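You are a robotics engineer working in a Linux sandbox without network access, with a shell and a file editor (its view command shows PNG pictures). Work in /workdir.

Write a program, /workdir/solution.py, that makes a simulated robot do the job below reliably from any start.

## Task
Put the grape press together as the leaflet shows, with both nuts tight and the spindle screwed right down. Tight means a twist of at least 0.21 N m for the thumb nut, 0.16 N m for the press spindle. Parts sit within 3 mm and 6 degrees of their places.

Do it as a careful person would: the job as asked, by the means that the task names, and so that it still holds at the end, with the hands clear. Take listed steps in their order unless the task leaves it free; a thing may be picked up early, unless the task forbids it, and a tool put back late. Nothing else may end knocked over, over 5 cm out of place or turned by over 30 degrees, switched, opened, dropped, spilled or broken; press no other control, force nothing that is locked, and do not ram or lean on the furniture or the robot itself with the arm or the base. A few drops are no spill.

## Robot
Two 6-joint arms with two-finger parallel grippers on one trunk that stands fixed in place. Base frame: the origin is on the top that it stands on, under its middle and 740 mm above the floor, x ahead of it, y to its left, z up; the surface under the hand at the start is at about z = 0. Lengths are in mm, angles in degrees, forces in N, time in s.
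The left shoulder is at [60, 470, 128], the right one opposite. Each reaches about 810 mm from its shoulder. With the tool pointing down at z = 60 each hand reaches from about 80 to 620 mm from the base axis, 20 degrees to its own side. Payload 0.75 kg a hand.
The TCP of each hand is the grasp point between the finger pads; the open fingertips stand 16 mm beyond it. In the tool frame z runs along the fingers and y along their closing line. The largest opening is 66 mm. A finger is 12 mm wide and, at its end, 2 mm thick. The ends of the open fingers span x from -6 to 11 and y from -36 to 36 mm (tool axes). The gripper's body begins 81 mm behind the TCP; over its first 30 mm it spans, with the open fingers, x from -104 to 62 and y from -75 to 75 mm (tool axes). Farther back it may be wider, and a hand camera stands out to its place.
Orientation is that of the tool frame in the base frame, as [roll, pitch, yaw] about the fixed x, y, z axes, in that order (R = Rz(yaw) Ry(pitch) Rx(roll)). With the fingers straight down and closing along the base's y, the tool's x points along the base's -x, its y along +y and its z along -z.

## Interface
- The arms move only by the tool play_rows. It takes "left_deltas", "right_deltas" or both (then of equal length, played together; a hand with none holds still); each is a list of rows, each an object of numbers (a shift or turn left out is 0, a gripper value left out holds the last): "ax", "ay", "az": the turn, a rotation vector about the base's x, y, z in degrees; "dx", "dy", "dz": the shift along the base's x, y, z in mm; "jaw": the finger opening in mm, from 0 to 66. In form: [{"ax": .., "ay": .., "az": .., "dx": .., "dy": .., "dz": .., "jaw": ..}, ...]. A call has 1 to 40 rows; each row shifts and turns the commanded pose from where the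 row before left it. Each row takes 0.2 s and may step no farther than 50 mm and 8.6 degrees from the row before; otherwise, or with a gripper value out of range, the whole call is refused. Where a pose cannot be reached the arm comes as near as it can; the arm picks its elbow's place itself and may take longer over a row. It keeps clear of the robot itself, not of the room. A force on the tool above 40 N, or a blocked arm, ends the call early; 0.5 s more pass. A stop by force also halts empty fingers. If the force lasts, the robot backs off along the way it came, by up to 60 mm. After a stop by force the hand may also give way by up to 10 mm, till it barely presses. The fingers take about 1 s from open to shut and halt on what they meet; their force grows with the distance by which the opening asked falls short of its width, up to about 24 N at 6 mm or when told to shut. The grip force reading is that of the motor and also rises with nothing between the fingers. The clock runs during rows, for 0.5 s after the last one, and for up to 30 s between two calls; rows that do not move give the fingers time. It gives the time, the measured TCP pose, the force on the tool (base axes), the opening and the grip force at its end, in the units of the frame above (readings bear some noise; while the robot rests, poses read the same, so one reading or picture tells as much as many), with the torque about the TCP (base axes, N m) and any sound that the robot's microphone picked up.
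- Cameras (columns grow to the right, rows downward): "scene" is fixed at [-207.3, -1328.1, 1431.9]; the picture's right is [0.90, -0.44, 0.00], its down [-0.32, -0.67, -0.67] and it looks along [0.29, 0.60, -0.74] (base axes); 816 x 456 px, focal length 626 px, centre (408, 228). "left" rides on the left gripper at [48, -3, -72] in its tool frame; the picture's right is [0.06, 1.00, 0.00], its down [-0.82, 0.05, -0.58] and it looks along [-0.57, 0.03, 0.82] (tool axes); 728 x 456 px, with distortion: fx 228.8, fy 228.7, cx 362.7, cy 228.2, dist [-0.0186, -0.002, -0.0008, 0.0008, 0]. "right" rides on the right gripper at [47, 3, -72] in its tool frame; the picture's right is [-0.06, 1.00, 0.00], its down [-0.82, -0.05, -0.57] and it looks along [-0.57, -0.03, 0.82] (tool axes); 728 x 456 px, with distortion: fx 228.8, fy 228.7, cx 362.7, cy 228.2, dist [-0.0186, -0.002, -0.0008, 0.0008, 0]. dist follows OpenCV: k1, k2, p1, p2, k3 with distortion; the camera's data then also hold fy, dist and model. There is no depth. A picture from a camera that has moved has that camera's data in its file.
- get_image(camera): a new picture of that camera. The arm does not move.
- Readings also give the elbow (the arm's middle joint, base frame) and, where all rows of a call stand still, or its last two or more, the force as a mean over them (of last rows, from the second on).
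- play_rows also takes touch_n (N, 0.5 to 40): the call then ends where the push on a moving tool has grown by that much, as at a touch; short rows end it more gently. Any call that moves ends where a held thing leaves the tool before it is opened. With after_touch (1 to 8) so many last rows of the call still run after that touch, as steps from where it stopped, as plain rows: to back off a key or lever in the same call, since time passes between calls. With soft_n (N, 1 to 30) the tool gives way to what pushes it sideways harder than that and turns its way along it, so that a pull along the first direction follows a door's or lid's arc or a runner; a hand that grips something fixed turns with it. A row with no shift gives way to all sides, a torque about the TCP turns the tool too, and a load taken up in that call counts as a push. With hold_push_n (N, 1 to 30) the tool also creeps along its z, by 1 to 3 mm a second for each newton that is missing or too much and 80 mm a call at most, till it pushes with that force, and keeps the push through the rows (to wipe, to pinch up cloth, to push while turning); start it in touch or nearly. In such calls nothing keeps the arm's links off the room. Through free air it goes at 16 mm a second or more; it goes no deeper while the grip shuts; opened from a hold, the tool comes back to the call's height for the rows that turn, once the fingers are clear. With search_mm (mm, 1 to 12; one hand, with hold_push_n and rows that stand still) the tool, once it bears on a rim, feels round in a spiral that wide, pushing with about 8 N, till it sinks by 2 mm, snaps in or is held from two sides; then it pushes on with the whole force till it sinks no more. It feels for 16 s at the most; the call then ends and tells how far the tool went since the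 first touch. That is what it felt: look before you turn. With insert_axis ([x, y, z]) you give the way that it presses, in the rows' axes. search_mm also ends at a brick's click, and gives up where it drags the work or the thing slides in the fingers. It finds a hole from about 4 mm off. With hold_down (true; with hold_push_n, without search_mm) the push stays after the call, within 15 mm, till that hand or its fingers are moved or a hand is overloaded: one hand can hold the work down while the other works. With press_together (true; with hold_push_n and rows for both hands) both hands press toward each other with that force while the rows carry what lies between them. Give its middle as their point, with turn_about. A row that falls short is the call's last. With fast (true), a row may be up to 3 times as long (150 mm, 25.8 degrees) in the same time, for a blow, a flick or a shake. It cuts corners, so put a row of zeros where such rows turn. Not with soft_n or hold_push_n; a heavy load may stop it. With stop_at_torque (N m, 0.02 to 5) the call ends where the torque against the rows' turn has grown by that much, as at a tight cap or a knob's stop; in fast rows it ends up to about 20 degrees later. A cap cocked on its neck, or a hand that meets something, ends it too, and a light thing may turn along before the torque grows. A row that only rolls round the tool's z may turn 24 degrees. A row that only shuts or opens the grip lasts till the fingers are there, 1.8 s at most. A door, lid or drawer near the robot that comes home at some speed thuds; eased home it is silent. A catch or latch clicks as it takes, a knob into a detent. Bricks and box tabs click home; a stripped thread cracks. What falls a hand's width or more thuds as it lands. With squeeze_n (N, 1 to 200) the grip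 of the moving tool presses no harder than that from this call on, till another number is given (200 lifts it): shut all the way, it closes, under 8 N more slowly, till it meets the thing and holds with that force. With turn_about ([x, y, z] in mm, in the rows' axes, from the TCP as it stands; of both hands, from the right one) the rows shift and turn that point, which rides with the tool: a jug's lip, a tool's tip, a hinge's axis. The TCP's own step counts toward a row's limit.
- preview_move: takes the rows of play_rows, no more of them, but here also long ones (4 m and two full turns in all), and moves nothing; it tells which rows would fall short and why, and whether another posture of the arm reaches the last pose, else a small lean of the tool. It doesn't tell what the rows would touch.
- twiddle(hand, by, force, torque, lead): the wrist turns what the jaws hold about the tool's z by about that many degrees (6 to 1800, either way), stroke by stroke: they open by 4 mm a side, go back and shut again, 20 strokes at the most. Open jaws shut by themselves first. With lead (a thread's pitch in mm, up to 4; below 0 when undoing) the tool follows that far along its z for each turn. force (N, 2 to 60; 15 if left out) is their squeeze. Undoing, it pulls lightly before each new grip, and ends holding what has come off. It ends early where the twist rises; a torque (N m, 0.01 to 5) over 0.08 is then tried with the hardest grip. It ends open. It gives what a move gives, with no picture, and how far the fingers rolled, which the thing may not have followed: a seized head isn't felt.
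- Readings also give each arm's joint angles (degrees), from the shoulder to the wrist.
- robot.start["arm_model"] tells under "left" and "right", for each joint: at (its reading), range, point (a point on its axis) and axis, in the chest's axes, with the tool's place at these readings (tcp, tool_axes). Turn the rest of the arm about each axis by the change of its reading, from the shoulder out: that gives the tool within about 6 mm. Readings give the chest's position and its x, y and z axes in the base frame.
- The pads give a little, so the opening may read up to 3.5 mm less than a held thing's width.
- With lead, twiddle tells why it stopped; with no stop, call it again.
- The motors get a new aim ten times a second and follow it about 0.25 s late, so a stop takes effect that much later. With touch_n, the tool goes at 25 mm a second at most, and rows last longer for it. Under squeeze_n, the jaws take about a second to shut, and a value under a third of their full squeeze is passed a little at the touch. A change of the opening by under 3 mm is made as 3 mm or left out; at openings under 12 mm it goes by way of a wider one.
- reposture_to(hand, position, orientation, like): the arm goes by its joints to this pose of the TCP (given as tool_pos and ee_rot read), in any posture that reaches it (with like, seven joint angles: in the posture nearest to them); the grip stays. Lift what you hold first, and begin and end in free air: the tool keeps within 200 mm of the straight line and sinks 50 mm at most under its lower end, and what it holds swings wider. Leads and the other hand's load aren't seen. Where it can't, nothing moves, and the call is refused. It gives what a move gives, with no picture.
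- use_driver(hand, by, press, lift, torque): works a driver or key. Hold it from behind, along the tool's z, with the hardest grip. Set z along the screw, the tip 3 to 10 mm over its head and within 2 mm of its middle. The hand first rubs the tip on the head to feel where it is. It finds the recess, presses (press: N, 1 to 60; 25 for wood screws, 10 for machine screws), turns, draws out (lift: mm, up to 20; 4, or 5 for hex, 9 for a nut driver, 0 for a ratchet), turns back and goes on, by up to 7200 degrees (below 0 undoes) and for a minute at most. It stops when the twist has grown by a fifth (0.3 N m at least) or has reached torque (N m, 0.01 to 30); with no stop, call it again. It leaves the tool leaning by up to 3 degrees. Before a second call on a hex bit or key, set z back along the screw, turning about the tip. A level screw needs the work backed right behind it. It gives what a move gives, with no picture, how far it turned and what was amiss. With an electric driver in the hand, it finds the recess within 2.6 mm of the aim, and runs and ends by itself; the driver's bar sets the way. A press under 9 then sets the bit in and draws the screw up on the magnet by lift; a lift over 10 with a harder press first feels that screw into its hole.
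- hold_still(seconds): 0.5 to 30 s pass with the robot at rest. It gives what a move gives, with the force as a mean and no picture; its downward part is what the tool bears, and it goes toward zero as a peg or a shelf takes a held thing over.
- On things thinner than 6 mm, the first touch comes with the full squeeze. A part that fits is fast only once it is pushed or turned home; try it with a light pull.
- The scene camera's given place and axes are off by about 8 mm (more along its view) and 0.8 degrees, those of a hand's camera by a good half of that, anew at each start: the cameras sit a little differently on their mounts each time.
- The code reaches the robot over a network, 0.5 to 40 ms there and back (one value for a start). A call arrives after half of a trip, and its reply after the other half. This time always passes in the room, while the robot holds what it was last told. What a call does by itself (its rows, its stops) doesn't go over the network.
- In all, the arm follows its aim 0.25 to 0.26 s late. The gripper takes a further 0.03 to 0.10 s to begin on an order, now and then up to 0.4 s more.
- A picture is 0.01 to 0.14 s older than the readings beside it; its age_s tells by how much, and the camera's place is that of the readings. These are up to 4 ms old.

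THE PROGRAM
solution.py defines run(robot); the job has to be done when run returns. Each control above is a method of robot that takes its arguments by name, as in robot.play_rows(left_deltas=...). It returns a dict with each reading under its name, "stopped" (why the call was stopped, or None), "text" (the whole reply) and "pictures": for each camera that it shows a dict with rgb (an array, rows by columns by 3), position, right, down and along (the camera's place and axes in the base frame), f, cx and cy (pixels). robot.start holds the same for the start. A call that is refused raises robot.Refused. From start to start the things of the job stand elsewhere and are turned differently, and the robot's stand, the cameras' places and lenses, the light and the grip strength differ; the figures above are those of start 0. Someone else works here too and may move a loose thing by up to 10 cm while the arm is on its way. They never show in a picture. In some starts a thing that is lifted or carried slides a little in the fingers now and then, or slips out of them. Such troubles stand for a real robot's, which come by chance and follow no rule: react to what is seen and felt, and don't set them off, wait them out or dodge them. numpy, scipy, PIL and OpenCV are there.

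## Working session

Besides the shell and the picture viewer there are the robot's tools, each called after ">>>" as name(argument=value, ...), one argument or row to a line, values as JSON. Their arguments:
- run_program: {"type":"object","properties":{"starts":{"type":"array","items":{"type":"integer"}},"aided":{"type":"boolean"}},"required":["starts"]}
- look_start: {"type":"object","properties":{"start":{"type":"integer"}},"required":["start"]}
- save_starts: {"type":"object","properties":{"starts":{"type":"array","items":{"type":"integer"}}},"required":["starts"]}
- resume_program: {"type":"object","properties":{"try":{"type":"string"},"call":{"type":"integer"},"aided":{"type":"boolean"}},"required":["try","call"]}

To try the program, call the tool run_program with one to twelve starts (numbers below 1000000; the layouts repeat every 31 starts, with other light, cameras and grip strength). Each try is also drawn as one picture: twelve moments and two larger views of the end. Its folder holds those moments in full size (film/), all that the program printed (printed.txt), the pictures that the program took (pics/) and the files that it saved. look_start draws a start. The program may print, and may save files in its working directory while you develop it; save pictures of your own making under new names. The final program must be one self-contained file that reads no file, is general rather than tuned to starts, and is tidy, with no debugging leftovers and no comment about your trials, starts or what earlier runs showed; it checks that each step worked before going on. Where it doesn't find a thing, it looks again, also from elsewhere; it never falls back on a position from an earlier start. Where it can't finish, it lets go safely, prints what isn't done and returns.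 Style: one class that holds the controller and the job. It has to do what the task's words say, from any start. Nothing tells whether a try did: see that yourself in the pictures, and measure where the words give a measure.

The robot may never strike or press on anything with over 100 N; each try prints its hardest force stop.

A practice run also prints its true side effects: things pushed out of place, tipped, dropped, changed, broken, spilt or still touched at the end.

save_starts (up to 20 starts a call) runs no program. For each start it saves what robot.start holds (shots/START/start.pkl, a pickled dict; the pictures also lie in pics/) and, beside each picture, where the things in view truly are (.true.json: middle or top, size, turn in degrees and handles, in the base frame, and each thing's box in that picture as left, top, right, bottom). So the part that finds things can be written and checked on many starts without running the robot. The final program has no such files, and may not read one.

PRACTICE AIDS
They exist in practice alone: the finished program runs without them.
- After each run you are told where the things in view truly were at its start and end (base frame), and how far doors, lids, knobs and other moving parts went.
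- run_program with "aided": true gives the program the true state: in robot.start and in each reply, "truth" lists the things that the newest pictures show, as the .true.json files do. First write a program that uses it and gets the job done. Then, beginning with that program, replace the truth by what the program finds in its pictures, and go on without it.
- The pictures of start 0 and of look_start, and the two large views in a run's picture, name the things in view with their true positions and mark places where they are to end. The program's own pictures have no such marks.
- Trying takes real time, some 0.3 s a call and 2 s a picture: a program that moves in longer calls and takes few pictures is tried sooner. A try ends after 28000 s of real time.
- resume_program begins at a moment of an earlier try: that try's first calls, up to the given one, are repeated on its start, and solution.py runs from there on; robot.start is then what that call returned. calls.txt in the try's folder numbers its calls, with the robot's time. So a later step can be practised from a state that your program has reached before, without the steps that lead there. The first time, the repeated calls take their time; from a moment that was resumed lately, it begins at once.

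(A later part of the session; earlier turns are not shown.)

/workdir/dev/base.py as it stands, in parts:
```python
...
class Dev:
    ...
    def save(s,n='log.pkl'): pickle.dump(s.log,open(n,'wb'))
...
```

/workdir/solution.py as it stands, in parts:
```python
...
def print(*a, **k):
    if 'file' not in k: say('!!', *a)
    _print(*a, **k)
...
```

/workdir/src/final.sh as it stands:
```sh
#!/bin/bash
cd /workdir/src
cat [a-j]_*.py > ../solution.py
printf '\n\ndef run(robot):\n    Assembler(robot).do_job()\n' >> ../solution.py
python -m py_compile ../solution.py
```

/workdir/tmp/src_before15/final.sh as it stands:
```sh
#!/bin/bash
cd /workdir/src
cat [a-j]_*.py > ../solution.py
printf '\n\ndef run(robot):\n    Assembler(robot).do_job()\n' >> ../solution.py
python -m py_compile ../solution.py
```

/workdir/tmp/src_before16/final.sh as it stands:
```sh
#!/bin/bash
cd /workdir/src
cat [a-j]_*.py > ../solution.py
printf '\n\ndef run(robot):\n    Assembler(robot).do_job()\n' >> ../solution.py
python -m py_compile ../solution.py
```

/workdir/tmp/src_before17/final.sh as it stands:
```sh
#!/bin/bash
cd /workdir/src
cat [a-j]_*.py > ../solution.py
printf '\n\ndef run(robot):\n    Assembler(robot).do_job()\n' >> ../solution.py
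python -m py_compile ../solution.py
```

```bash
cd /workdir; D=$(ls -d runs/055*); echo $D; grep -v "height\|line_up\|rub" $D/log.txt | cut -c1-170 | head -60
```

```text
runs/055_start11
93 reposture_to  | 
94 reposture_to  | 
94 RECOVER
== trouble call 94 t=206 cpu=0
    fit 98 BEAM 0.42/0.83 d [-9.1 -2.6 -0.   0.4  0.2 -0.3] at [432.8 571.   -0. ]
    fit 98 BEAM 0.42/0.80 d [-1.3 -0.7 -1.   0.6  0.3 -0.2] at [419.7 572.4  -1. ]
    fit 98 BEAM 0.39/0.85 d [-5.6 -0.8 -0.3  0.5  0.2 -0.3] at [457.3 569.5  -0.3]
    fit 100 BEAM 0.40/1.00 d [-5.2 -0.3 -0.4  0.6 -0.3 -0.3] at [430.8 573.   -0.4]
    fit 100 BEAM 0.39/1.00 d [-6.5  0.6  0.2  0.7 -0.1 -0.1] at [450.5 571.    0.2]
    fit 100 BEAM 0.38/1.00 d [ 5.3 -0.2  0.9  0.7  0.1 -0. ] at [420.2 572.5   0.9]
    fit 102 BEAM 0.39/0.64 d [-3.4 -0.4  0.2 -0.1 -0.3  0.9] at [441.6 569.6   0.2]
    fit 102 BEAM 0.29/0.79 d [ 1.7  1.5 -1.  -0.   0.  -1.5] at [494.7 574.5  -1. ]
    fit 102 BEAM 0.33/0.75 d [-8.3 -1.5 -0.6  0.   0.1 -2.1] at [463.7 568.5  -0.6]
    fit 98 BEAM_ON_EDGE 0.87/0.85 d [ 0.4 -0.5 -1.5 -0.4 -0.  -0.3] at [435.7 573.5  -1.5]
    fit 98 BEAM_ON_EDGE 0.71/0.83 d [-0.2  0.4 -1.2  0.4  0.3 -0.2] at [435.9 573.4  -1.2]
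    fit 98 BEAM_ON_EDGE 0.76/0.87 d [-1.3 -1.9 -0.8 -0.5 -0.  -0.4] at [458.4 571.8  -0.8]
    fit 100 BEAM_ON_EDGE 0.78/1.00 d [ 0.1  3.2 -1.5  0.4 -0.2 -0.5] at [436.3 573.1  -1.5]
    fit 100 BEAM_ON_EDGE 0.86/1.00 d [-0.4 -3.1 -1.4 -0.3 -0.2 -0.3] at [436.6 573.   -1.4]
    fit 100 BEAM_ON_EDGE 0.72/1.00 d [-0.  -1.2 -0.5 -0.4 -0.  -0.4] at [457.1 571.2  -0.5]
    fit 102 BEAM_ON_EDGE 0.91/0.47 d [-0.3 -0.6 -0.8 -0.2 -0.2 -0.2] at [436.3 573.5  -0.8]
    fit 102 BEAM_ON_EDGE 0.81/0.60 d [ 0.6  0.4 -1.3 -0.   0.3 -0.2] at [436.6 573.4  -1.3]
    fit 102 BEAM_ON_EDGE 0.70/0.80 d [-4.4 -0.3  0.4  0.   0.  -0.2] at [488.4 570.1   0.4]
    fit 104 BEAM_ON_EDGE 0.85/0.91 d [-0.8 -0.  -0.6 -0.1 -0.8  0.2] at [436.5 573.5  -2.1]
    fit 104 BEAM_ON_EDGE 0.88/0.90 d [ 0.  -0.6  0.8 -0.5  0.7 -0.2] at [433.  573.6   0.8]
    fit 104 BEAM_ON_EDGE 0.85/0.89 d [ 1.   0.7  0.1  0.6 -0.  -0.2] at [434.  573.6   0.1]
    fit 104 BEAM_ON_EDGE 0.86/0.84 d [ 1.   0.   0.6 -0.6  0.5 -0.3] at [396.  576.    0.6]
== recovered call 104 t=230 cpu=13
104 pick beam left at [432.2 564.5  16.5] w 28 tilt 1 cost 9.9 to [530.  454.6  14.2]
    fit 106 group 0.87/0.80 d [-2.3  0.5 -2.2  0.3  0.2 -0. ] at [435.3 573.   -2.2]
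    fit 109 BEAM 0.83/0.82 d [-1.7 -0.1 -0.3  0.1  0.   0.7] at [436.4 563.7  13.6]
114   gap 27.9
    fit 116 BEAM 0.73/0.64 d [-0.9  0.7 -0.2  0.6 -0.1 -0.4] at [528.7 452.   32.4]
116   sight True grip change [-0.9 -0.1 -0.5  0.6 -0.4  0.1] on base  tilt 46.2
      truth {'name': 'grape press pan', 'centre': [332.0, 87.0, 94.0], 'yaw': 172.0, 'tilt': 0, 'foot_top_z': [0.0, 188.0]}
121 pick beam left at [530.  454.6   0. ] w 32 tilt 10 cost 0.9 to [327.3  76.2 150. ]
    fit 123 group 0.88/0.78 d [ 3.8 -0.2 -1.3 -0.1 -0.8  1.1] at [526.2 454.8  -1.3]
    fit 126 BEAM 0.83/0.80 d [-0.4  0.5 -0.4 -0.2 -0.  -0.2] at [526.7 454.4  -1.8]
135   gap 31.9
    fit 137 BEAM 0.70/0.60 d [-0.1  0.   0.   0.   0.1  0. ] at [324.6  76.  209.9]
    fit 137 group 0.50/0.39 d [ 0.8  0.   0.3 -0.   0.1  0.3] at [326.5  76.3   0.3]
137   sight True grip change [-0.1 -0.  -0.   0.  -0.1 -0. ] on base [  1.5   0.4 209.6   0.1  -0.2  -0.3] tilt 0.1
      truth {'name': 'grape press pan', 'centre': [332.0, 87.0, 94.0], 'yaw': 172.0, 'tilt': 0, 'foot_top_z': [0.0, 188.0]}
    fit 139 BEAM 0.79/0.60 d [-0.   0.   0.1  0.1  0.   0. ] at [324.9  76.4 194. ]
    fit 139 group 0.62/0.35 d [-0.3 -0.4  0.5 -0.1  0.2 -0. ] at [326.9  76.6   0.5]
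139   sight True grip change [-0.   0.  -0.1  0.1 -0.  -0. ] on base [  1.3   0.1 193.5  -0.2  -0.5  -0.3] tilt 0.5
      truth {'name': 'grape press pan', 'centre': [332.0, 87.0, 94.0], 'yaw': 172.0, 'tilt': 0, 'foot_top_z': [0.0, 188.0]}
    fit 170 group 0.89/0.50 d [-0.2  0.4 -0.4 -0.   0.1 -0. ] at [327.   76.2  -0.4]
    fit 170 BEAM 0.74/0.77 d [ 0.3 -0.7 -0.1  1.   0.1 -0.3] at [326.6  76.9 149.5]
    fit 170 BEAM 0.71/0.77 d [ 1.2 -0.7 -3.1  1.  -0.2 -0.3] at [325.7  77.  152.5]
    fit 170 BEAM 0.61/0.79 d [ 1.  -0.6 -7.1  0.9  1.7 -0.4] at [325.9  76.9 155.4]
== beam call 170 t=326 cpu=16
!! Fitted: 1 x beam.
== end call 171 t=326 cpu=16
```

```bash
cd /workdir/src; ./final.sh; cd ..; cp solution.py tmp/solution_056.py; python -m pyflakes solution.py 2>&1 | head; awk 'length>140' solution.py | wc -l; wc -l solution.py; grep -c "open(\|truth\|imwrite" solution.py; tail -22 solution.py
```

```text
python3.13: No module named pyflakes
3
2251 solution.py
0
        with suppress(*self.mishaps):
            if arm.held and self.holds(arm):
                self.sense(self.robot.play_rows(**{f"{arm.side}_deltas": [{"dz": -10}] * 40}, touch_n=18))
                arm.aim, arm.sure = arm.joints.copy(), False
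                self.release(arm)
            arm.held = None
            self.park(arm)

    def do_job(self):
        try:
            self.prepare()
            self.assemble(self.steps())
        except Exception as error:   # whatever it was, the hands have to let go
            print(f"Giving up: {error}.")
        for arm in sorted(self.arms.values(), key=lambda arm: arm.parked):
            self.stand_down(arm)
        undone = [name for name, *_ in self.steps() if self.unfitted(name) or not self.named(name)]
        print(f"Not fitted: {', '.join(undone)}." if undone else "The press is put together.")


def run(robot):
    Assembler(robot).do_job()
```

>>> run_program(
  starts=[311,322,333,344,355,366,377,388,399,410],
)

```text
start 311: the program ran to its end; ended at 1830 s after 994 calls; force stops 0; side effects: none; picture: runs/056_start311/film.png
truly, at the start (base frame, mm): grape press pan middle [374.0, -125.0, 94.0], turned 82.0 degrees; drain board middle [425.0, -418.0, 17.0], turned 122.0 degrees; oak stave middle [193.0, 156.0, 51.0], turned -75.0 degrees; oak stave middle [205.0, 112.0, 51.0], turned -75.0 degrees; oak stave middle [217.0, 67.0, 51.0], turned -75.0 degrees; oak stave middle [245.0, 170.0, 51.0], turned -75.0 degrees; oak stave middle [257.0, 126.0, 51.0], turned -75.0 degrees; oak stave middle [269.0, 82.0, 51.0], turned -75.0 degrees; oak stave middle [243.0, -315.0, 51.0], turned -87.0 degrees; oak stave middle [245.0, -361.0, 51.0], turned -87.0 degrees; oak stave middle [248.0, -407.0, 51.0], turned -87.0 degrees; oak stave middle [297.0, -312.0, 51.0], turned -87.0 degrees; oak stave middle [299.0, -358.0, 51.0], turned -87.0 degrees; oak stave middle [302.0, -404.0, 51.0], turned -87.0 degrees; basket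 hoop middle [458.0, 133.0, 9.0], turned 9.0 degrees; pressing plate middle [458.0, -614.0, 43.0], turned -178.0 degrees
truly, at the end (base frame, mm): grape press pan middle [373.0, -128.0, 94.0], turned 81.0 degrees; oak stave middle [338.0, -61.0, 69.0], turned -159.0 degrees; oak stave middle [309.0, -82.0, 69.0], turned -129.0 degrees; oak stave middle [294.0, -115.0, 69.0], turned -99.0 degrees; oak stave middle [318.0, -180.0, 69.0], turned 141.0 degrees; oak stave middle [387.0, -191.0, 69.0], turned 21.0 degrees; oak stave middle [374.0, -57.0, 69.0], turned -9.0 degrees; oak stave middle [297.0, -151.0, 69.0], turned -69.0 degrees; oak stave middle [351.0, -195.0, 69.0], turned 171.0 degrees; basket hoop middle [363.0, -127.0, 109.0], turned -72.0 degrees; pressing plate middle [364.0, -125.0, 83.0], turned -114.0 degrees; press crossbar middle [363.0, -126.0, 164.0], turned 81.0 degrees; thumb nut middle [344.0, -240.0, 175.0], turned 131.0 degrees; thumb nut middle [382.0, -13.0, 175.0], turned -22.0 degrees; press spindle middle [363.0, -126.0, 167.0], turned -143.0 degrees; spindle holder middle [285.0, -515.0, 30.0], turned -90.0 degrees
Fitted: 1 x drain board.
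Fitted: 12 x stave.
Fitted: 1 x hoop.
Fitted: 1 x pressing plate.
Fitted: 1 x beam.
Setback: the fingers did not get round the thumb nut.
The thumb nut is tight, at 0.46 N m.
The thumb nut is tight, at 0.34 N m.
Fitted: 2 x thumb nut.
The spindle is tight, at 0.52 N m.
Fitted: 1 x spindle.
The press is put together.

start 322: the program ran to its end; ended at 1803 s after 1030 calls; force stops 0; side effects: none; picture: runs/056_start322/film.png
truly, at the start (base frame, mm): grape press pan middle [340.0, -76.0, 94.0], turned -5.0 degrees; drain board middle [364.0, -360.0, 17.0], turned 109.0 degrees; oak stave middle [174.0, 215.0, 51.0], turned -93.0 degrees; oak stave middle [172.0, 169.0, 51.0], turned -93.0 degrees; oak stave middle [170.0, 123.0, 51.0], turned -93.0 degrees; oak stave middle [228.0, 213.0, 51.0], turned -93.0 degrees; oak stave middle [226.0, 167.0, 51.0], turned -93.0 degrees; oak stave middle [224.0, 121.0, 51.0], turned -93.0 degrees; oak stave middle [161.0, -269.0, 51.0], turned -79.0 degrees; oak stave middle [169.0, -315.0, 51.0], turned -79.0 degrees; oak stave middle [178.0, -360.0, 51.0], turned -79.0 degrees; oak stave middle [214.0, -259.0, 51.0], turned -79.0 degrees; oak stave middle [223.0, -305.0, 51.0], turned -79.0 degrees; oak stave middle [231.0, -350.0, 51.0], turned -79.0 degrees; basket hoop middle [420.0, 195.0, 9.0], turned -102.0 degrees; pressing plate middle [520.0, -512.0, 43.0], turned 85.0 degrees
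truly, at the end (base frame, mm): grape press pan middle [338.0, -79.0, 94.0], turned -2.0 degrees; oak stave middle [375.0, -8.0, 69.0], turned -32.0 degrees; oak stave middle [268.0, -65.0, 69.0], turned -92.0 degrees; oak stave middle [400.0, -35.0, 69.0], turned -62.0 degrees; oak stave middle [341.0, 2.0, 69.0], turned -2.0 degrees; oak stave middle [305.0, -6.0, 69.0], turned 28.0 degrees; oak stave middle [279.0, -31.0, 69.0], turned -121.0 degrees; oak stave middle [398.0, -105.0, 69.0], turned -122.0 degrees; oak stave middle [302.0, -127.0, 69.0], turned 148.0 degrees; oak stave middle [276.0, -101.0, 69.0], turned 118.0 degrees; oak stave middle [371.0, -130.0, 69.0], turned -152.0 degrees; oak stave middle [336.0, -138.0, 69.0], turned 178.0 degrees; oak stave middle [408.0, -70.0, 69.0], turned -91.0 degrees; basket hoop middle [338.0, -68.0, 109.0], turned -56.0 degrees; pressing plate middle [339.0, -66.0, 83.0], turned 143.0 degrees; press crossbar middle [337.0, -67.0, 164.0], turned 178.0 degrees
Fitted: 1 x drain board.
Fitted: 12 x stave.
Fitted: 1 x hoop.
Fitted: 1 x pressing plate.
Fitted: 1 x beam.
Setback: the fingers did not get round the thumb nut.
The thumb nut is tight, at 0.47 N m.
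Setback: the fingers did not get round the thumb nut.
The thumb nut is tight, at 0.31 N m.
Fitted: 2 x thumb nut.
The spindle is tight, at 0.56 N m.
Fitted: 1 x spindle.
The press is put together.

start 333: the program ran to its end; ended at 2042 s after 1241 calls; force stops 5, the hardest at 40 N; side effects: none; picture: runs/056_start333/film.png
truly, at the start (base frame, mm): grape press pan middle [290.0, -142.0, 94.0], turned -178.0 degrees; drain board middle [509.0, -231.0, 17.0], turned 173.0 degrees; oak stave middle [237.0, 196.0, 51.0], turned -90.0 degrees; oak stave middle [237.0, 150.0, 51.0], turned -90.0 degrees; oak stave middle [236.0, 104.0, 51.0], turned -90.0 degrees; oak stave middle [291.0, 196.0, 51.0], turned -90.0 degrees; oak stave middle [291.0, 150.0, 51.0], turned -90.0 degrees; oak stave middle [290.0, 104.0, 51.0], turned -90.0 degrees; oak stave middle [273.0, -309.0, 51.0], turned -91.0 degrees; oak stave middle [272.0, -355.0, 51.0], turned -91.0 degrees; oak stave middle [270.0, -401.0, 51.0], turned -91.0 degrees; oak stave middle [327.0, -311.0, 51.0], turned -91.0 degrees; oak stave middle [326.0, -357.0, 51.0], turned -91.0 degrees; oak stave middle [324.0, -403.0, 51.0], turned -91.0 degrees; basket hoop middle [447.0, 112.0, 9.0], turned 25.0 degrees; pressing plate middle [510.0, -449.0, 43.0], turned -96.0 degrees
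truly, at the end (base frame, mm): grape press pan middle [288.0, -145.0, 94.0], turned -177.0 degrees; oak stave middle [347.0, -117.0, 69.0], turned -57.0 degrees; oak stave middle [226.0, -124.0, 69.0], turned -117.0 degrees; oak stave middle [292.0, -225.0, 69.0], turned -177.0 degrees; oak stave middle [358.0, -152.0, 69.0], turned -87.0 degrees; oak stave middle [327.0, -214.0, 69.0], turned -147.0 degrees; oak stave middle [230.0, -194.0, 69.0], turned -57.0 degrees; oak stave middle [351.0, -187.0, 69.0], turned -117.0 degrees; oak stave middle [256.0, -218.0, 69.0], turned 153.0 degrees; oak stave middle [251.0, -97.0, 69.0], turned -147.0 degrees; oak stave middle [284.0, -86.0, 69.0], turned -179.0 degrees; oak stave middle [321.0, -93.0, 69.0], turned -27.0 degrees; oak stave middle [218.0, -159.0, 69.0], turned 93.0 degrees; basket hoop middle [288.0, -154.0, 109.0], turned 60.0 degrees; pressing plate middle [289.0, -154.0, 83.0], turned -43.0 degrees; press crossbar middle [288.0, -156.0, 164.0], turned 3.0 degrees
Fitted: 1 x drain board.
Setback: the fingers did not get round the stave.
Fitted: 12 x stave.
Fitted: 1 x hoop.
Fitted: 1 x pressing plate.
Setback: the arm was stopped on its way.
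Setback: the arm was stopped on its way.
Setback: the arm was stopped on its way.
Setback: the arm was stopped on its way.
Setback: the arm was stopped on its way.
Fitted: 1 x beam.
Setback: the thumb nut has moved.
The thumb nut is tight, at 0.35 N m.
Setback: the fingers did not get round the thumb nut.
The thumb nut is tight, at 0.38 N m.
Fitted: 2 x thumb nut.
The spindle is tight, at 0.48 N m.
Fitted: 1 x spindle.
The press is put together.

start 344: the program ran to its end; ended at 1878 s after 1012 calls; force stops 0; side effects: none; picture: runs/056_start344/film.png
truly, at the start (base frame, mm): grape press pan middle [308.0, 81.0, 94.0], turned 179.0 degrees; drain board middle [410.0, -125.0, 17.0], turned -83.0 degrees; oak stave middle [185.0, 352.0, 51.0], turned -127.0 degrees; oak stave middle [157.0, 316.0, 51.0], turned -127.0 degrees; oak stave middle [129.0, 279.0, 51.0], turned -127.0 degrees; oak stave middle [228.0, 319.0, 51.0], turned -127.0 degrees; oak stave middle [200.0, 283.0, 51.0], turned -127.0 degrees; oak stave middle [172.0, 246.0, 51.0], turned -127.0 degrees; oak stave middle [251.0, -89.0, 51.0], turned -86.0 degrees; oak stave middle [254.0, -135.0, 51.0], turned -86.0 degrees; oak stave middle [258.0, -181.0, 51.0], turned -86.0 degrees; oak stave middle [305.0, -85.0, 51.0], turned -86.0 degrees; oak stave middle [308.0, -131.0, 51.0], turned -86.0 degrees; oak stave middle [311.0, -177.0, 51.0], turned -86.0 degrees; basket hoop middle [363.0, 313.0, 9.0], turned 1.0 degrees; pressing plate middle [374.0, -385.0, 43.0], turned -74.0 degrees
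truly, at the end (base frame, mm): grape press pan middle [305.0, 83.0, 94.0], turned 177.0 degrees; oak stave middle [272.0, 134.0, 69.0], turned 27.0 degrees; oak stave middle [307.0, 142.0, 69.0], turned -3.0 degrees; oak stave middle [245.0, 109.0, 69.0], turned -123.0 degrees; oak stave middle [234.0, 75.0, 69.0], turned 88.0 degrees; oak stave middle [375.0, 68.0, 69.0], turned -93.0 degrees; oak stave middle [343.0, 131.0, 69.0], turned -33.0 degrees; oak stave middle [363.0, 34.0, 69.0], turned -123.0 degrees; oak stave middle [337.0, 10.0, 69.0], turned -153.0 degrees; oak stave middle [301.0, 2.0, 69.0], turned 177.0 degrees; oak stave middle [367.0, 103.0, 69.0], turned -63.0 degrees; oak stave middle [242.0, 40.0, 69.0], turned -63.0 degrees; oak stave middle [267.0, 13.0, 69.0], turned 147.0 degrees; basket hoop middle [304.0, 71.0, 109.0], turned -39.0 degrees; pressing plate middle [303.0, 73.0, 83.0], turned -2.0 degrees; press crossbar middle [303.0, 72.0, 164.0], turned -2.0 degrees
Fitted: 1 x drain board.
Fitted: 12 x stave.
Fitted: 1 x hoop.
Fitted: 1 x pressing plate.
Fitted: 1 x beam.
The thumb nut is tight, at 0.47 N m.
Setback: the fingers did not get round the thumb nut.
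The thumb nut is tight, at 0.41 N m.
Fitted: 2 x thumb nut.
The spindle is tight, at 0.65 N m.
Fitted: 1 x spindle.
The press is put together.

start 355: the program ran to its end; ended at 2164 s after 1210 calls; force stops 0; side effects: none; picture: runs/056_start355/film.png
truly, at the start (base frame, mm): grape press pan middle [322.0, -4.0, 94.0], turned -168.0 degrees; drain board middle [559.0, -256.0, 17.0], turned 169.0 degrees; oak stave middle [267.0, 279.0, 51.0], turned -87.0 degrees; oak stave middle [269.0, 233.0, 51.0], turned -87.0 degrees; oak stave middle [272.0, 187.0, 51.0], turned -87.0 degrees; oak stave middle [320.0, 282.0, 51.0], turned -87.0 degrees; oak stave middle [323.0, 236.0, 51.0], turned -87.0 degrees; oak stave middle [326.0, 190.0, 51.0], turned -87.0 degrees; oak stave middle [308.0, -225.0, 51.0], turned -73.0 degrees; oak stave middle [322.0, -269.0, 51.0], turned -73.0 degrees; oak stave middle [335.0, -313.0, 51.0], turned -73.0 degrees; oak stave middle [360.0, -210.0, 51.0], turned -73.0 degrees; oak stave middle [373.0, -254.0, 51.0], turned -73.0 degrees; oak stave middle [387.0, -298.0, 51.0], turned -73.0 degrees; basket hoop middle [597.0, 416.0, 9.0], turned -15.0 degrees; pressing plate middle [565.0, -458.0, 43.0], turned 30.0 degrees
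truly, at the end (base frame, mm): grape press pan middle [321.0, -5.0, 94.0], turned -167.0 degrees; oak stave middle [308.0, 53.0, 69.0], turned 13.0 degrees; oak stave middle [375.0, 32.0, 69.0], turned -47.0 degrees; oak stave middle [392.0, -1.0, 69.0], turned 103.0 degrees; oak stave middle [345.0, 51.0, 69.0], turned 163.0 degrees; oak stave middle [276.0, 35.0, 69.0], turned 43.0 degrees; oak stave middle [257.0, 4.0, 69.0], turned -107.0 degrees; oak stave middle [391.0, -36.0, 69.0], turned -107.0 degrees; oak stave middle [304.0, -83.0, 69.0], turned 163.0 degrees; oak stave middle [340.0, -84.0, 69.0], turned -167.0 degrees; oak stave middle [372.0, -67.0, 69.0], turned -137.0 degrees; oak stave middle [273.0, -63.0, 69.0], turned -47.0 degrees; oak stave middle [256.0, -31.0, 69.0], turned 103.0 degrees; basket hoop middle [325.0, -17.0, 109.0], turned -42.0 degrees; pressing plate middle [324.0, -14.0, 83.0], turned 88.0 degrees; press crossbar middle [323.0, -16.0, 164.0], turned 13.0 degrees
Fitted: 1 x drain board.
Fitted: 12 x stave.
Fitted: 1 x hoop.
Fitted: 1 x pressing plate.
Fitted: 1 x beam.
Setback: the fingers did not get round the thumb nut.
The thumb nut is tight, at 0.30 N m.
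The thumb nut is tight, at 0.38 N m.
Fitted: 2 x thumb nut.
Setback: the spindle slipped out of the fingers.
The spindle is tight, at 0.49 N m.
Fitted: 1 x spindle.
The press is put together.

start 366: the program ran to its end; ended at 1905 s after 980 calls; force stops 0; side effects: none; picture: runs/056_start366/film.png
truly, at the start (base frame, mm): grape press pan middle [352.0, 82.0, 94.0], turned -88.0 degrees; drain board middle [434.0, -150.0, 17.0], turned 31.0 degrees; oak stave middle [299.0, 367.0, 51.0], turned -91.0 degrees; oak stave middle [298.0, 321.0, 51.0], turned -91.0 degrees; oak stave middle [297.0, 275.0, 51.0], turned -91.0 degrees; oak stave middle [353.0, 366.0, 51.0], turned -91.0 degrees; oak stave middle [352.0, 320.0, 51.0], turned -91.0 degrees; oak stave middle [351.0, 274.0, 51.0], turned -91.0 degrees; oak stave middle [185.0, -108.0, 51.0], turned -95.0 degrees; oak stave middle [181.0, -154.0, 51.0], turned -95.0 degrees; oak stave middle [176.0, -200.0, 51.0], turned -95.0 degrees; oak stave middle [238.0, -113.0, 51.0], turned -95.0 degrees; oak stave middle [234.0, -159.0, 51.0], turned -95.0 degrees; oak stave middle [230.0, -205.0, 51.0], turned -95.0 degrees; basket hoop middle [475.0, 356.0, 9.0], turned -88.0 degrees; pressing plate middle [546.0, -362.0, 43.0], turned -79.0 degrees
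truly, at the end (base frame, mm): grape press pan middle [354.0, 83.0, 94.0], turned -88.0 degrees; oak stave middle [424.0, 121.0, 69.0], turned -58.0 degrees; oak stave middle [436.0, 86.0, 69.0], turned -88.0 degrees; oak stave middle [304.0, 117.0, 69.0], turned -118.0 degrees; oak stave middle [368.0, 13.0, 69.0], turned -178.0 degrees; oak stave middle [306.0, 47.0, 69.0], turned -58.0 degrees; oak stave middle [399.0, 146.0, 69.0], turned 152.0 degrees; oak stave middle [428.0, 51.0, 69.0], turned -118.0 degrees; oak stave middle [363.0, 154.0, 69.0], turned -178.0 degrees; oak stave middle [295.0, 82.0, 69.0], turned -88.0 degrees; oak stave middle [328.0, 144.0, 69.0], turned 32.0 degrees; oak stave middle [403.0, 24.0, 69.0], turned -147.0 degrees; oak stave middle [333.0, 22.0, 69.0], turned 152.0 degrees; basket hoop middle [367.0, 84.0, 109.0], turned -121.0 degrees; pressing plate middle [365.0, 86.0, 83.0], turned -17.0 degrees; press crossbar middle [366.0, 85.0, 164.0], turned 92.0 degrees
Fitted: 1 x drain board.
Fitted: 12 x stave.
Fitted: 1 x hoop.
Fitted: 1 x pressing plate.
Fitted: 1 x beam.
The thumb nut is tight, at 0.34 N m.
The thumb nut is tight, at 0.36 N m.
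Fitted: 2 x thumb nut.
The spindle is tight, at 0.60 N m.
Fitted: 1 x spindle.
The press is put together.

start 377: the program ran to its end; ended at 2141 s after 1172 calls; force stops 0; side effects: none; picture: runs/056_start377/film.png
truly, at the start (base frame, mm): grape press pan middle [401.0, 101.0, 94.0], turned 175.0 degrees; drain board middle [496.0, -169.0, 17.0], turned -83.0 degrees; oak stave middle [265.0, 375.0, 51.0], turned -93.0 degrees; oak stave middle [262.0, 329.0, 51.0], turned -93.0 degrees; oak stave middle [260.0, 283.0, 51.0], turned -93.0 degrees; oak stave middle [318.0, 372.0, 51.0], turned -93.0 degrees; oak stave middle [316.0, 326.0, 51.0], turned -93.0 degrees; oak stave middle [313.0, 280.0, 51.0], turned -93.0 degrees; oak stave middle [254.0, -123.0, 51.0], turned -59.0 degrees; oak stave middle [277.0, -163.0, 51.0], turned -59.0 degrees; oak stave middle [301.0, -202.0, 51.0], turned -59.0 degrees; oak stave middle [300.0, -96.0, 51.0], turned -59.0 degrees; oak stave middle [324.0, -135.0, 51.0], turned -59.0 degrees; oak stave middle [347.0, -175.0, 51.0], turned -59.0 degrees; basket hoop middle [460.0, 395.0, 9.0], turned 11.0 degrees; pressing plate middle [466.0, -333.0, 43.0], turned 169.0 degrees
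truly, at the end (base frame, mm): grape press pan middle [399.0, 102.0, 94.0], turned 172.0 degrees; oak stave middle [407.0, 160.0, 69.0], turned -8.0 degrees; oak stave middle [371.0, 156.0, 69.0], turned 22.0 degrees; oak stave middle [342.0, 134.0, 69.0], turned -128.0 degrees; oak stave middle [466.0, 81.0, 69.0], turned -99.0 degrees; oak stave middle [354.0, 36.0, 69.0], turned -38.0 degrees; oak stave middle [462.0, 118.0, 69.0], turned -68.0 degrees; oak stave middle [332.0, 65.0, 69.0], turned -70.0 degrees; oak stave middle [387.0, 21.0, 69.0], turned -8.0 degrees; oak stave middle [328.0, 101.0, 69.0], turned -98.0 degrees; oak stave middle [441.0, 146.0, 69.0], turned -38.0 degrees; oak stave middle [423.0, 26.0, 69.0], turned -158.0 degrees; oak stave middle [452.0, 49.0, 69.0], turned -128.0 degrees; basket hoop middle [399.0, 91.0, 109.0], turned -20.0 degrees; pressing plate middle [397.0, 89.0, 83.0], turned 87.0 degrees; press crossbar middle [397.0, 91.0, 164.0], turned -8.0 degrees
Fitted: 1 x drain board.
Fitted: 12 x stave.
Fitted: 1 x hoop.
Fitted: 1 x pressing plate.
Fitted: 1 x beam.
Setback: the fingers did not get round the thumb nut.
The thumb nut is tight, at 0.39 N m.
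Setback: the fingers did not get round the thumb nut.
The thumb nut is tight, at 0.40 N m.
Fitted: 2 x thumb nut.
Setback: the spindle does not sit in its place.
The spindle is tight, at 0.49 N m.
Fitted: 1 x spindle.
The press is put together.

start 388: the program ran to its end; ended at 1786 s after 956 calls; force stops 0; side effects: none; picture: runs/056_start388/film.png
truly, at the start (base frame, mm): grape press pan middle [239.0, -129.0, 94.0], turned 94.0 degrees; drain board middle [490.0, -272.0, 17.0], turned -130.0 degrees; oak stave middle [246.0, 157.0, 51.0], turned -99.0 degrees; oak stave middle [239.0, 111.0, 51.0], turned -99.0 degrees; oak stave middle [231.0, 66.0, 51.0], turned -99.0 degrees; oak stave middle [300.0, 148.0, 51.0], turned -99.0 degrees; oak stave middle [292.0, 102.0, 51.0], turned -99.0 degrees; oak stave middle [285.0, 57.0, 51.0], turned -99.0 degrees; oak stave middle [262.0, -323.0, 51.0], turned -82.0 degrees; oak stave middle [269.0, -369.0, 51.0], turned -82.0 degrees; oak stave middle [275.0, -414.0, 51.0], turned -82.0 degrees; oak stave middle [316.0, -316.0, 51.0], turned -82.0 degrees; oak stave middle [322.0, -361.0, 51.0], turned -82.0 degrees; oak stave middle [328.0, -407.0, 51.0], turned -82.0 degrees; basket hoop middle [480.0, 107.0, 9.0], turned -95.0 degrees; pressing plate middle [516.0, -514.0, 43.0], turned -130.0 degrees
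truly, at the end (base frame, mm): grape press pan middle [238.0, -132.0, 94.0], turned 93.0 degrees; drain board middle [227.0, -132.0, 41.0], turned -98.0 degrees; oak stave middle [158.0, -135.0, 69.0], turned -87.0 degrees; oak stave middle [190.0, -73.0, 69.0], turned -147.0 degrees; oak stave middle [297.0, -129.0, 69.0], turned -87.0 degrees; oak stave middle [224.0, -62.0, 69.0], turned 2.0 degrees; oak stave middle [259.0, -70.0, 69.0], turned -28.0 degrees; oak stave middle [195.0, -195.0, 69.0], turned 153.0 degrees; oak stave middle [265.0, -191.0, 69.0], turned 33.0 degrees; oak stave middle [289.0, -164.0, 69.0], turned 63.0 degrees; oak stave middle [230.0, -202.0, 69.0], turned -177.0 degrees; oak stave middle [165.0, -100.0, 69.0], turned -118.0 degrees; oak stave middle [286.0, -95.0, 69.0], turned 122.0 degrees; oak stave middle [167.0, -170.0, 69.0], turned -57.0 degrees; basket hoop middle [226.0, -132.0, 109.0], turned -106.0 degrees; pressing plate middle [226.0, -133.0, 83.0], turned -55.0 degrees
Fitted: 1 x drain board.
Fitted: 12 x stave.
Setback: the hoop has moved.
Setback: the hoop has moved.
Setback: the hoop has moved.
Fitted: 1 x hoop.
Fitted: 1 x pressing plate.
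Fitted: 1 x beam.
Setback: the fingers did not get round the thumb nut.
The thumb nut is tight, at 0.39 N m.
The thumb nut is tight, at 0.36 N m.
Fitted: 2 x thumb nut.
The spindle is tight, at 0.51 N m.
Fitted: 1 x spindle.
The press is put together.

start 399: the program ran to its end; ended at 1705 s after 972 calls; force stops 0; side effects: none; picture: runs/056_start399/film.png
truly, at the start (base frame, mm): grape press pan middle [336.0, -99.0, 94.0], turned 178.0 degrees; drain board middle [525.0, -372.0, 17.0], turned 5.0 degrees; oak stave middle [301.0, 158.0, 51.0], turned -97.0 degrees; oak stave middle [296.0, 113.0, 51.0], turned -97.0 degrees; oak stave middle [290.0, 67.0, 51.0], turned -97.0 degrees; oak stave middle [355.0, 152.0, 51.0], turned -97.0 degrees; oak stave middle [349.0, 106.0, 51.0], turned -97.0 degrees; oak stave middle [344.0, 61.0, 51.0], turned -97.0 degrees; oak stave middle [294.0, -286.0, 51.0], turned -90.0 degrees; oak stave middle [293.0, -332.0, 51.0], turned -90.0 degrees; oak stave middle [293.0, -378.0, 51.0], turned -90.0 degrees; oak stave middle [348.0, -286.0, 51.0], turned -90.0 degrees; oak stave middle [347.0, -332.0, 51.0], turned -90.0 degrees; oak stave middle [347.0, -378.0, 51.0], turned -90.0 degrees; basket hoop middle [475.0, 130.0, 9.0], turned -90.0 degrees; pressing plate middle [482.0, -628.0, 43.0], turned 6.0 degrees
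truly, at the end (base frame, mm): grape press pan middle [339.0, -104.0, 94.0], turned -176.0 degrees; oak stave middle [370.0, -52.0, 69.0], turned -26.0 degrees; oak stave middle [276.0, -84.0, 69.0], turned -116.0 degrees; oak stave middle [281.0, -154.0, 69.0], turned -56.0 degrees; oak stave middle [397.0, -75.0, 69.0], turned -55.0 degrees; oak stave middle [403.0, -145.0, 69.0], turned -116.0 degrees; oak stave middle [379.0, -173.0, 69.0], turned -145.0 degrees; oak stave middle [344.0, -185.0, 69.0], turned -176.0 degrees; oak stave middle [300.0, -56.0, 69.0], turned -146.0 degrees; oak stave middle [269.0, -120.0, 69.0], turned 94.0 degrees; oak stave middle [335.0, -45.0, 69.0], turned -176.0 degrees; oak stave middle [309.0, -177.0, 69.0], turned 154.0 degrees; oak stave middle [409.0, -109.0, 69.0], turned -85.0 degrees; basket hoop middle [340.0, -116.0, 109.0], turned -88.0 degrees; pressing plate middle [340.0, -117.0, 83.0], turned 98.0 degrees; press crossbar middle [338.0, -115.0, 164.0], turned -176.0 degrees
Fitted: 1 x drain board.
Fitted: 12 x stave.
Fitted: 1 x hoop.
Fitted: 1 x pressing plate.
Fitted: 1 x beam.
The thumb nut is tight, at 0.37 N m.
Setback: the thumb nut does not go in.
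Setback: the thumb nut does not sit in its place.
Setback: no grasp takes the thumb nut to its place.
Setback: no grasp takes the thumb nut to its place.
Setback: no grasp takes the thumb nut to its place.
Setback: no grasp takes the thumb nut to its place.
Setback: no grasp takes the thumb nut to its place.
Setback: no grasp takes the thumb nut to its place.
Setback: no grasp takes the thumb nut to its place.
Setback: no grasp takes the thumb nut to its place.
Setback: no grasp takes the thumb nut to its place.
Setback: no grasp takes the thumb nut to its place.
Setback: no grasp takes the thumb nut to its place.
Giving up: a step was tried too often.
Not fitted: thumb nut, spindle.

start 410: the program ran to its end; ended at 2031 s after 1102 calls; force stops 0; side effects: none; picture: runs/056_start410/film.png
truly, at the start (base frame, mm): grape press pan middle [433.0, -109.0, 94.0], turned 87.0 degrees; drain board middle [496.0, -340.0, 17.0], turned 27.0 degrees; oak stave middle [189.0, 117.0, 51.0], turned -73.0 degrees; oak stave middle [203.0, 73.0, 51.0], turned -73.0 degrees; oak stave middle [217.0, 29.0, 51.0], turned -73.0 degrees; oak stave middle [241.0, 133.0, 51.0], turned -73.0 degrees; oak stave middle [254.0, 89.0, 51.0], turned -73.0 degrees; oak stave middle [268.0, 45.0, 51.0], turned -73.0 degrees; oak stave middle [245.0, -338.0, 51.0], turned -61.0 degrees; oak stave middle [267.0, -378.0, 51.0], turned -61.0 degrees; oak stave middle [289.0, -419.0, 51.0], turned -61.0 degrees; oak stave middle [293.0, -312.0, 51.0], turned -61.0 degrees; oak stave middle [315.0, -352.0, 51.0], turned -61.0 degrees; oak stave middle [337.0, -393.0, 51.0], turned -61.0 degrees; basket hoop middle [476.0, 143.0, 9.0], turned -176.0 degrees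; pressing plate middle [438.0, -550.0, 43.0], turned 70.0 degrees
truly, at the end (base frame, mm): grape press pan middle [433.0, -112.0, 94.0], turned 85.0 degrees; oak stave middle [492.0, -117.0, 69.0], turned -96.0 degrees; oak stave middle [382.0, -168.0, 69.0], turned 145.0 degrees; oak stave middle [428.0, -41.0, 69.0], turned 175.0 degrees; oak stave middle [486.0, -81.0, 69.0], turned -65.0 degrees; oak stave middle [365.0, -71.0, 69.0], turned -125.0 degrees; oak stave middle [392.0, -47.0, 69.0], turned -155.0 degrees; oak stave middle [479.0, -151.0, 69.0], turned -125.0 degrees; oak stave middle [358.0, -140.0, 69.0], turned 114.0 degrees; oak stave middle [352.0, -104.0, 69.0], turned 84.0 degrees; oak stave middle [415.0, -181.0, 69.0], turned 175.0 degrees; oak stave middle [462.0, -53.0, 69.0], turned -35.0 degrees; oak stave middle [452.0, -175.0, 69.0], turned 25.0 degrees; basket hoop middle [423.0, -110.0, 109.0], turned -105.0 degrees; pressing plate middle [422.0, -110.0, 83.0], turned 124.0 degrees; press crossbar middle [421.0, -112.0, 164.0], turned -95.0 degrees
Fitted: 1 x drain board.
Fitted: 12 x stave.
Setback: the hoop has moved.
Fitted: 1 x hoop.
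Fitted: 1 x pressing plate.
Fitted: 1 x beam.
The thumb nut is tight, at 0.35 N m.
The thumb nut is tight, at 0.38 N m.
Fitted: 2 x thumb nut.
The spindle is tight, at 0.54 N m.
Fitted: 1 x spindle.
The press is put together.
```

```bash
cd /workdir; cmp solution.py tmp/solution_056.py && echo same; ls runs/056_start399/film | tr '\n' ' '; python - <<'E'
from PIL import Image, ImageDraw
S=[311,322,333,344,355,366,377,388,399,410]
im=Image.open('runs/056_start311/film.png'); print(im.size)
for part,ss in enumerate((S[:5],S[5:])):
    rows=[]
    for s in ss:
        im=Image.open(f'runs/056_start{s}/film.png').convert('RGB'); w,h=im.size
        c=im.crop((0,int(h*0.58),w,h)); ImageDraw.Draw(c).text((5,5),str(s),fill=(255,0,0)); rows.append(c)
    W=Image.new('RGB',(rows[0].width,sum(r.height for r in rows)))
    y=0
    for r in rows: W.paste(r,(0,y)); y+=r.height
    W.save(f'tmp/end{part}.png'); print(W.size)
E
```

```text
same
00_0s.png 01_41s.png 02_106s.png 03_173s.png 04_282s.png 05_401s.png 06_613s.png 07_849s.png 08_1056s.png 09_1239s.png 10_1526s.png 11_1705s.png (1280, 1000)
(1280, 2100)
(1280, 2100)
```

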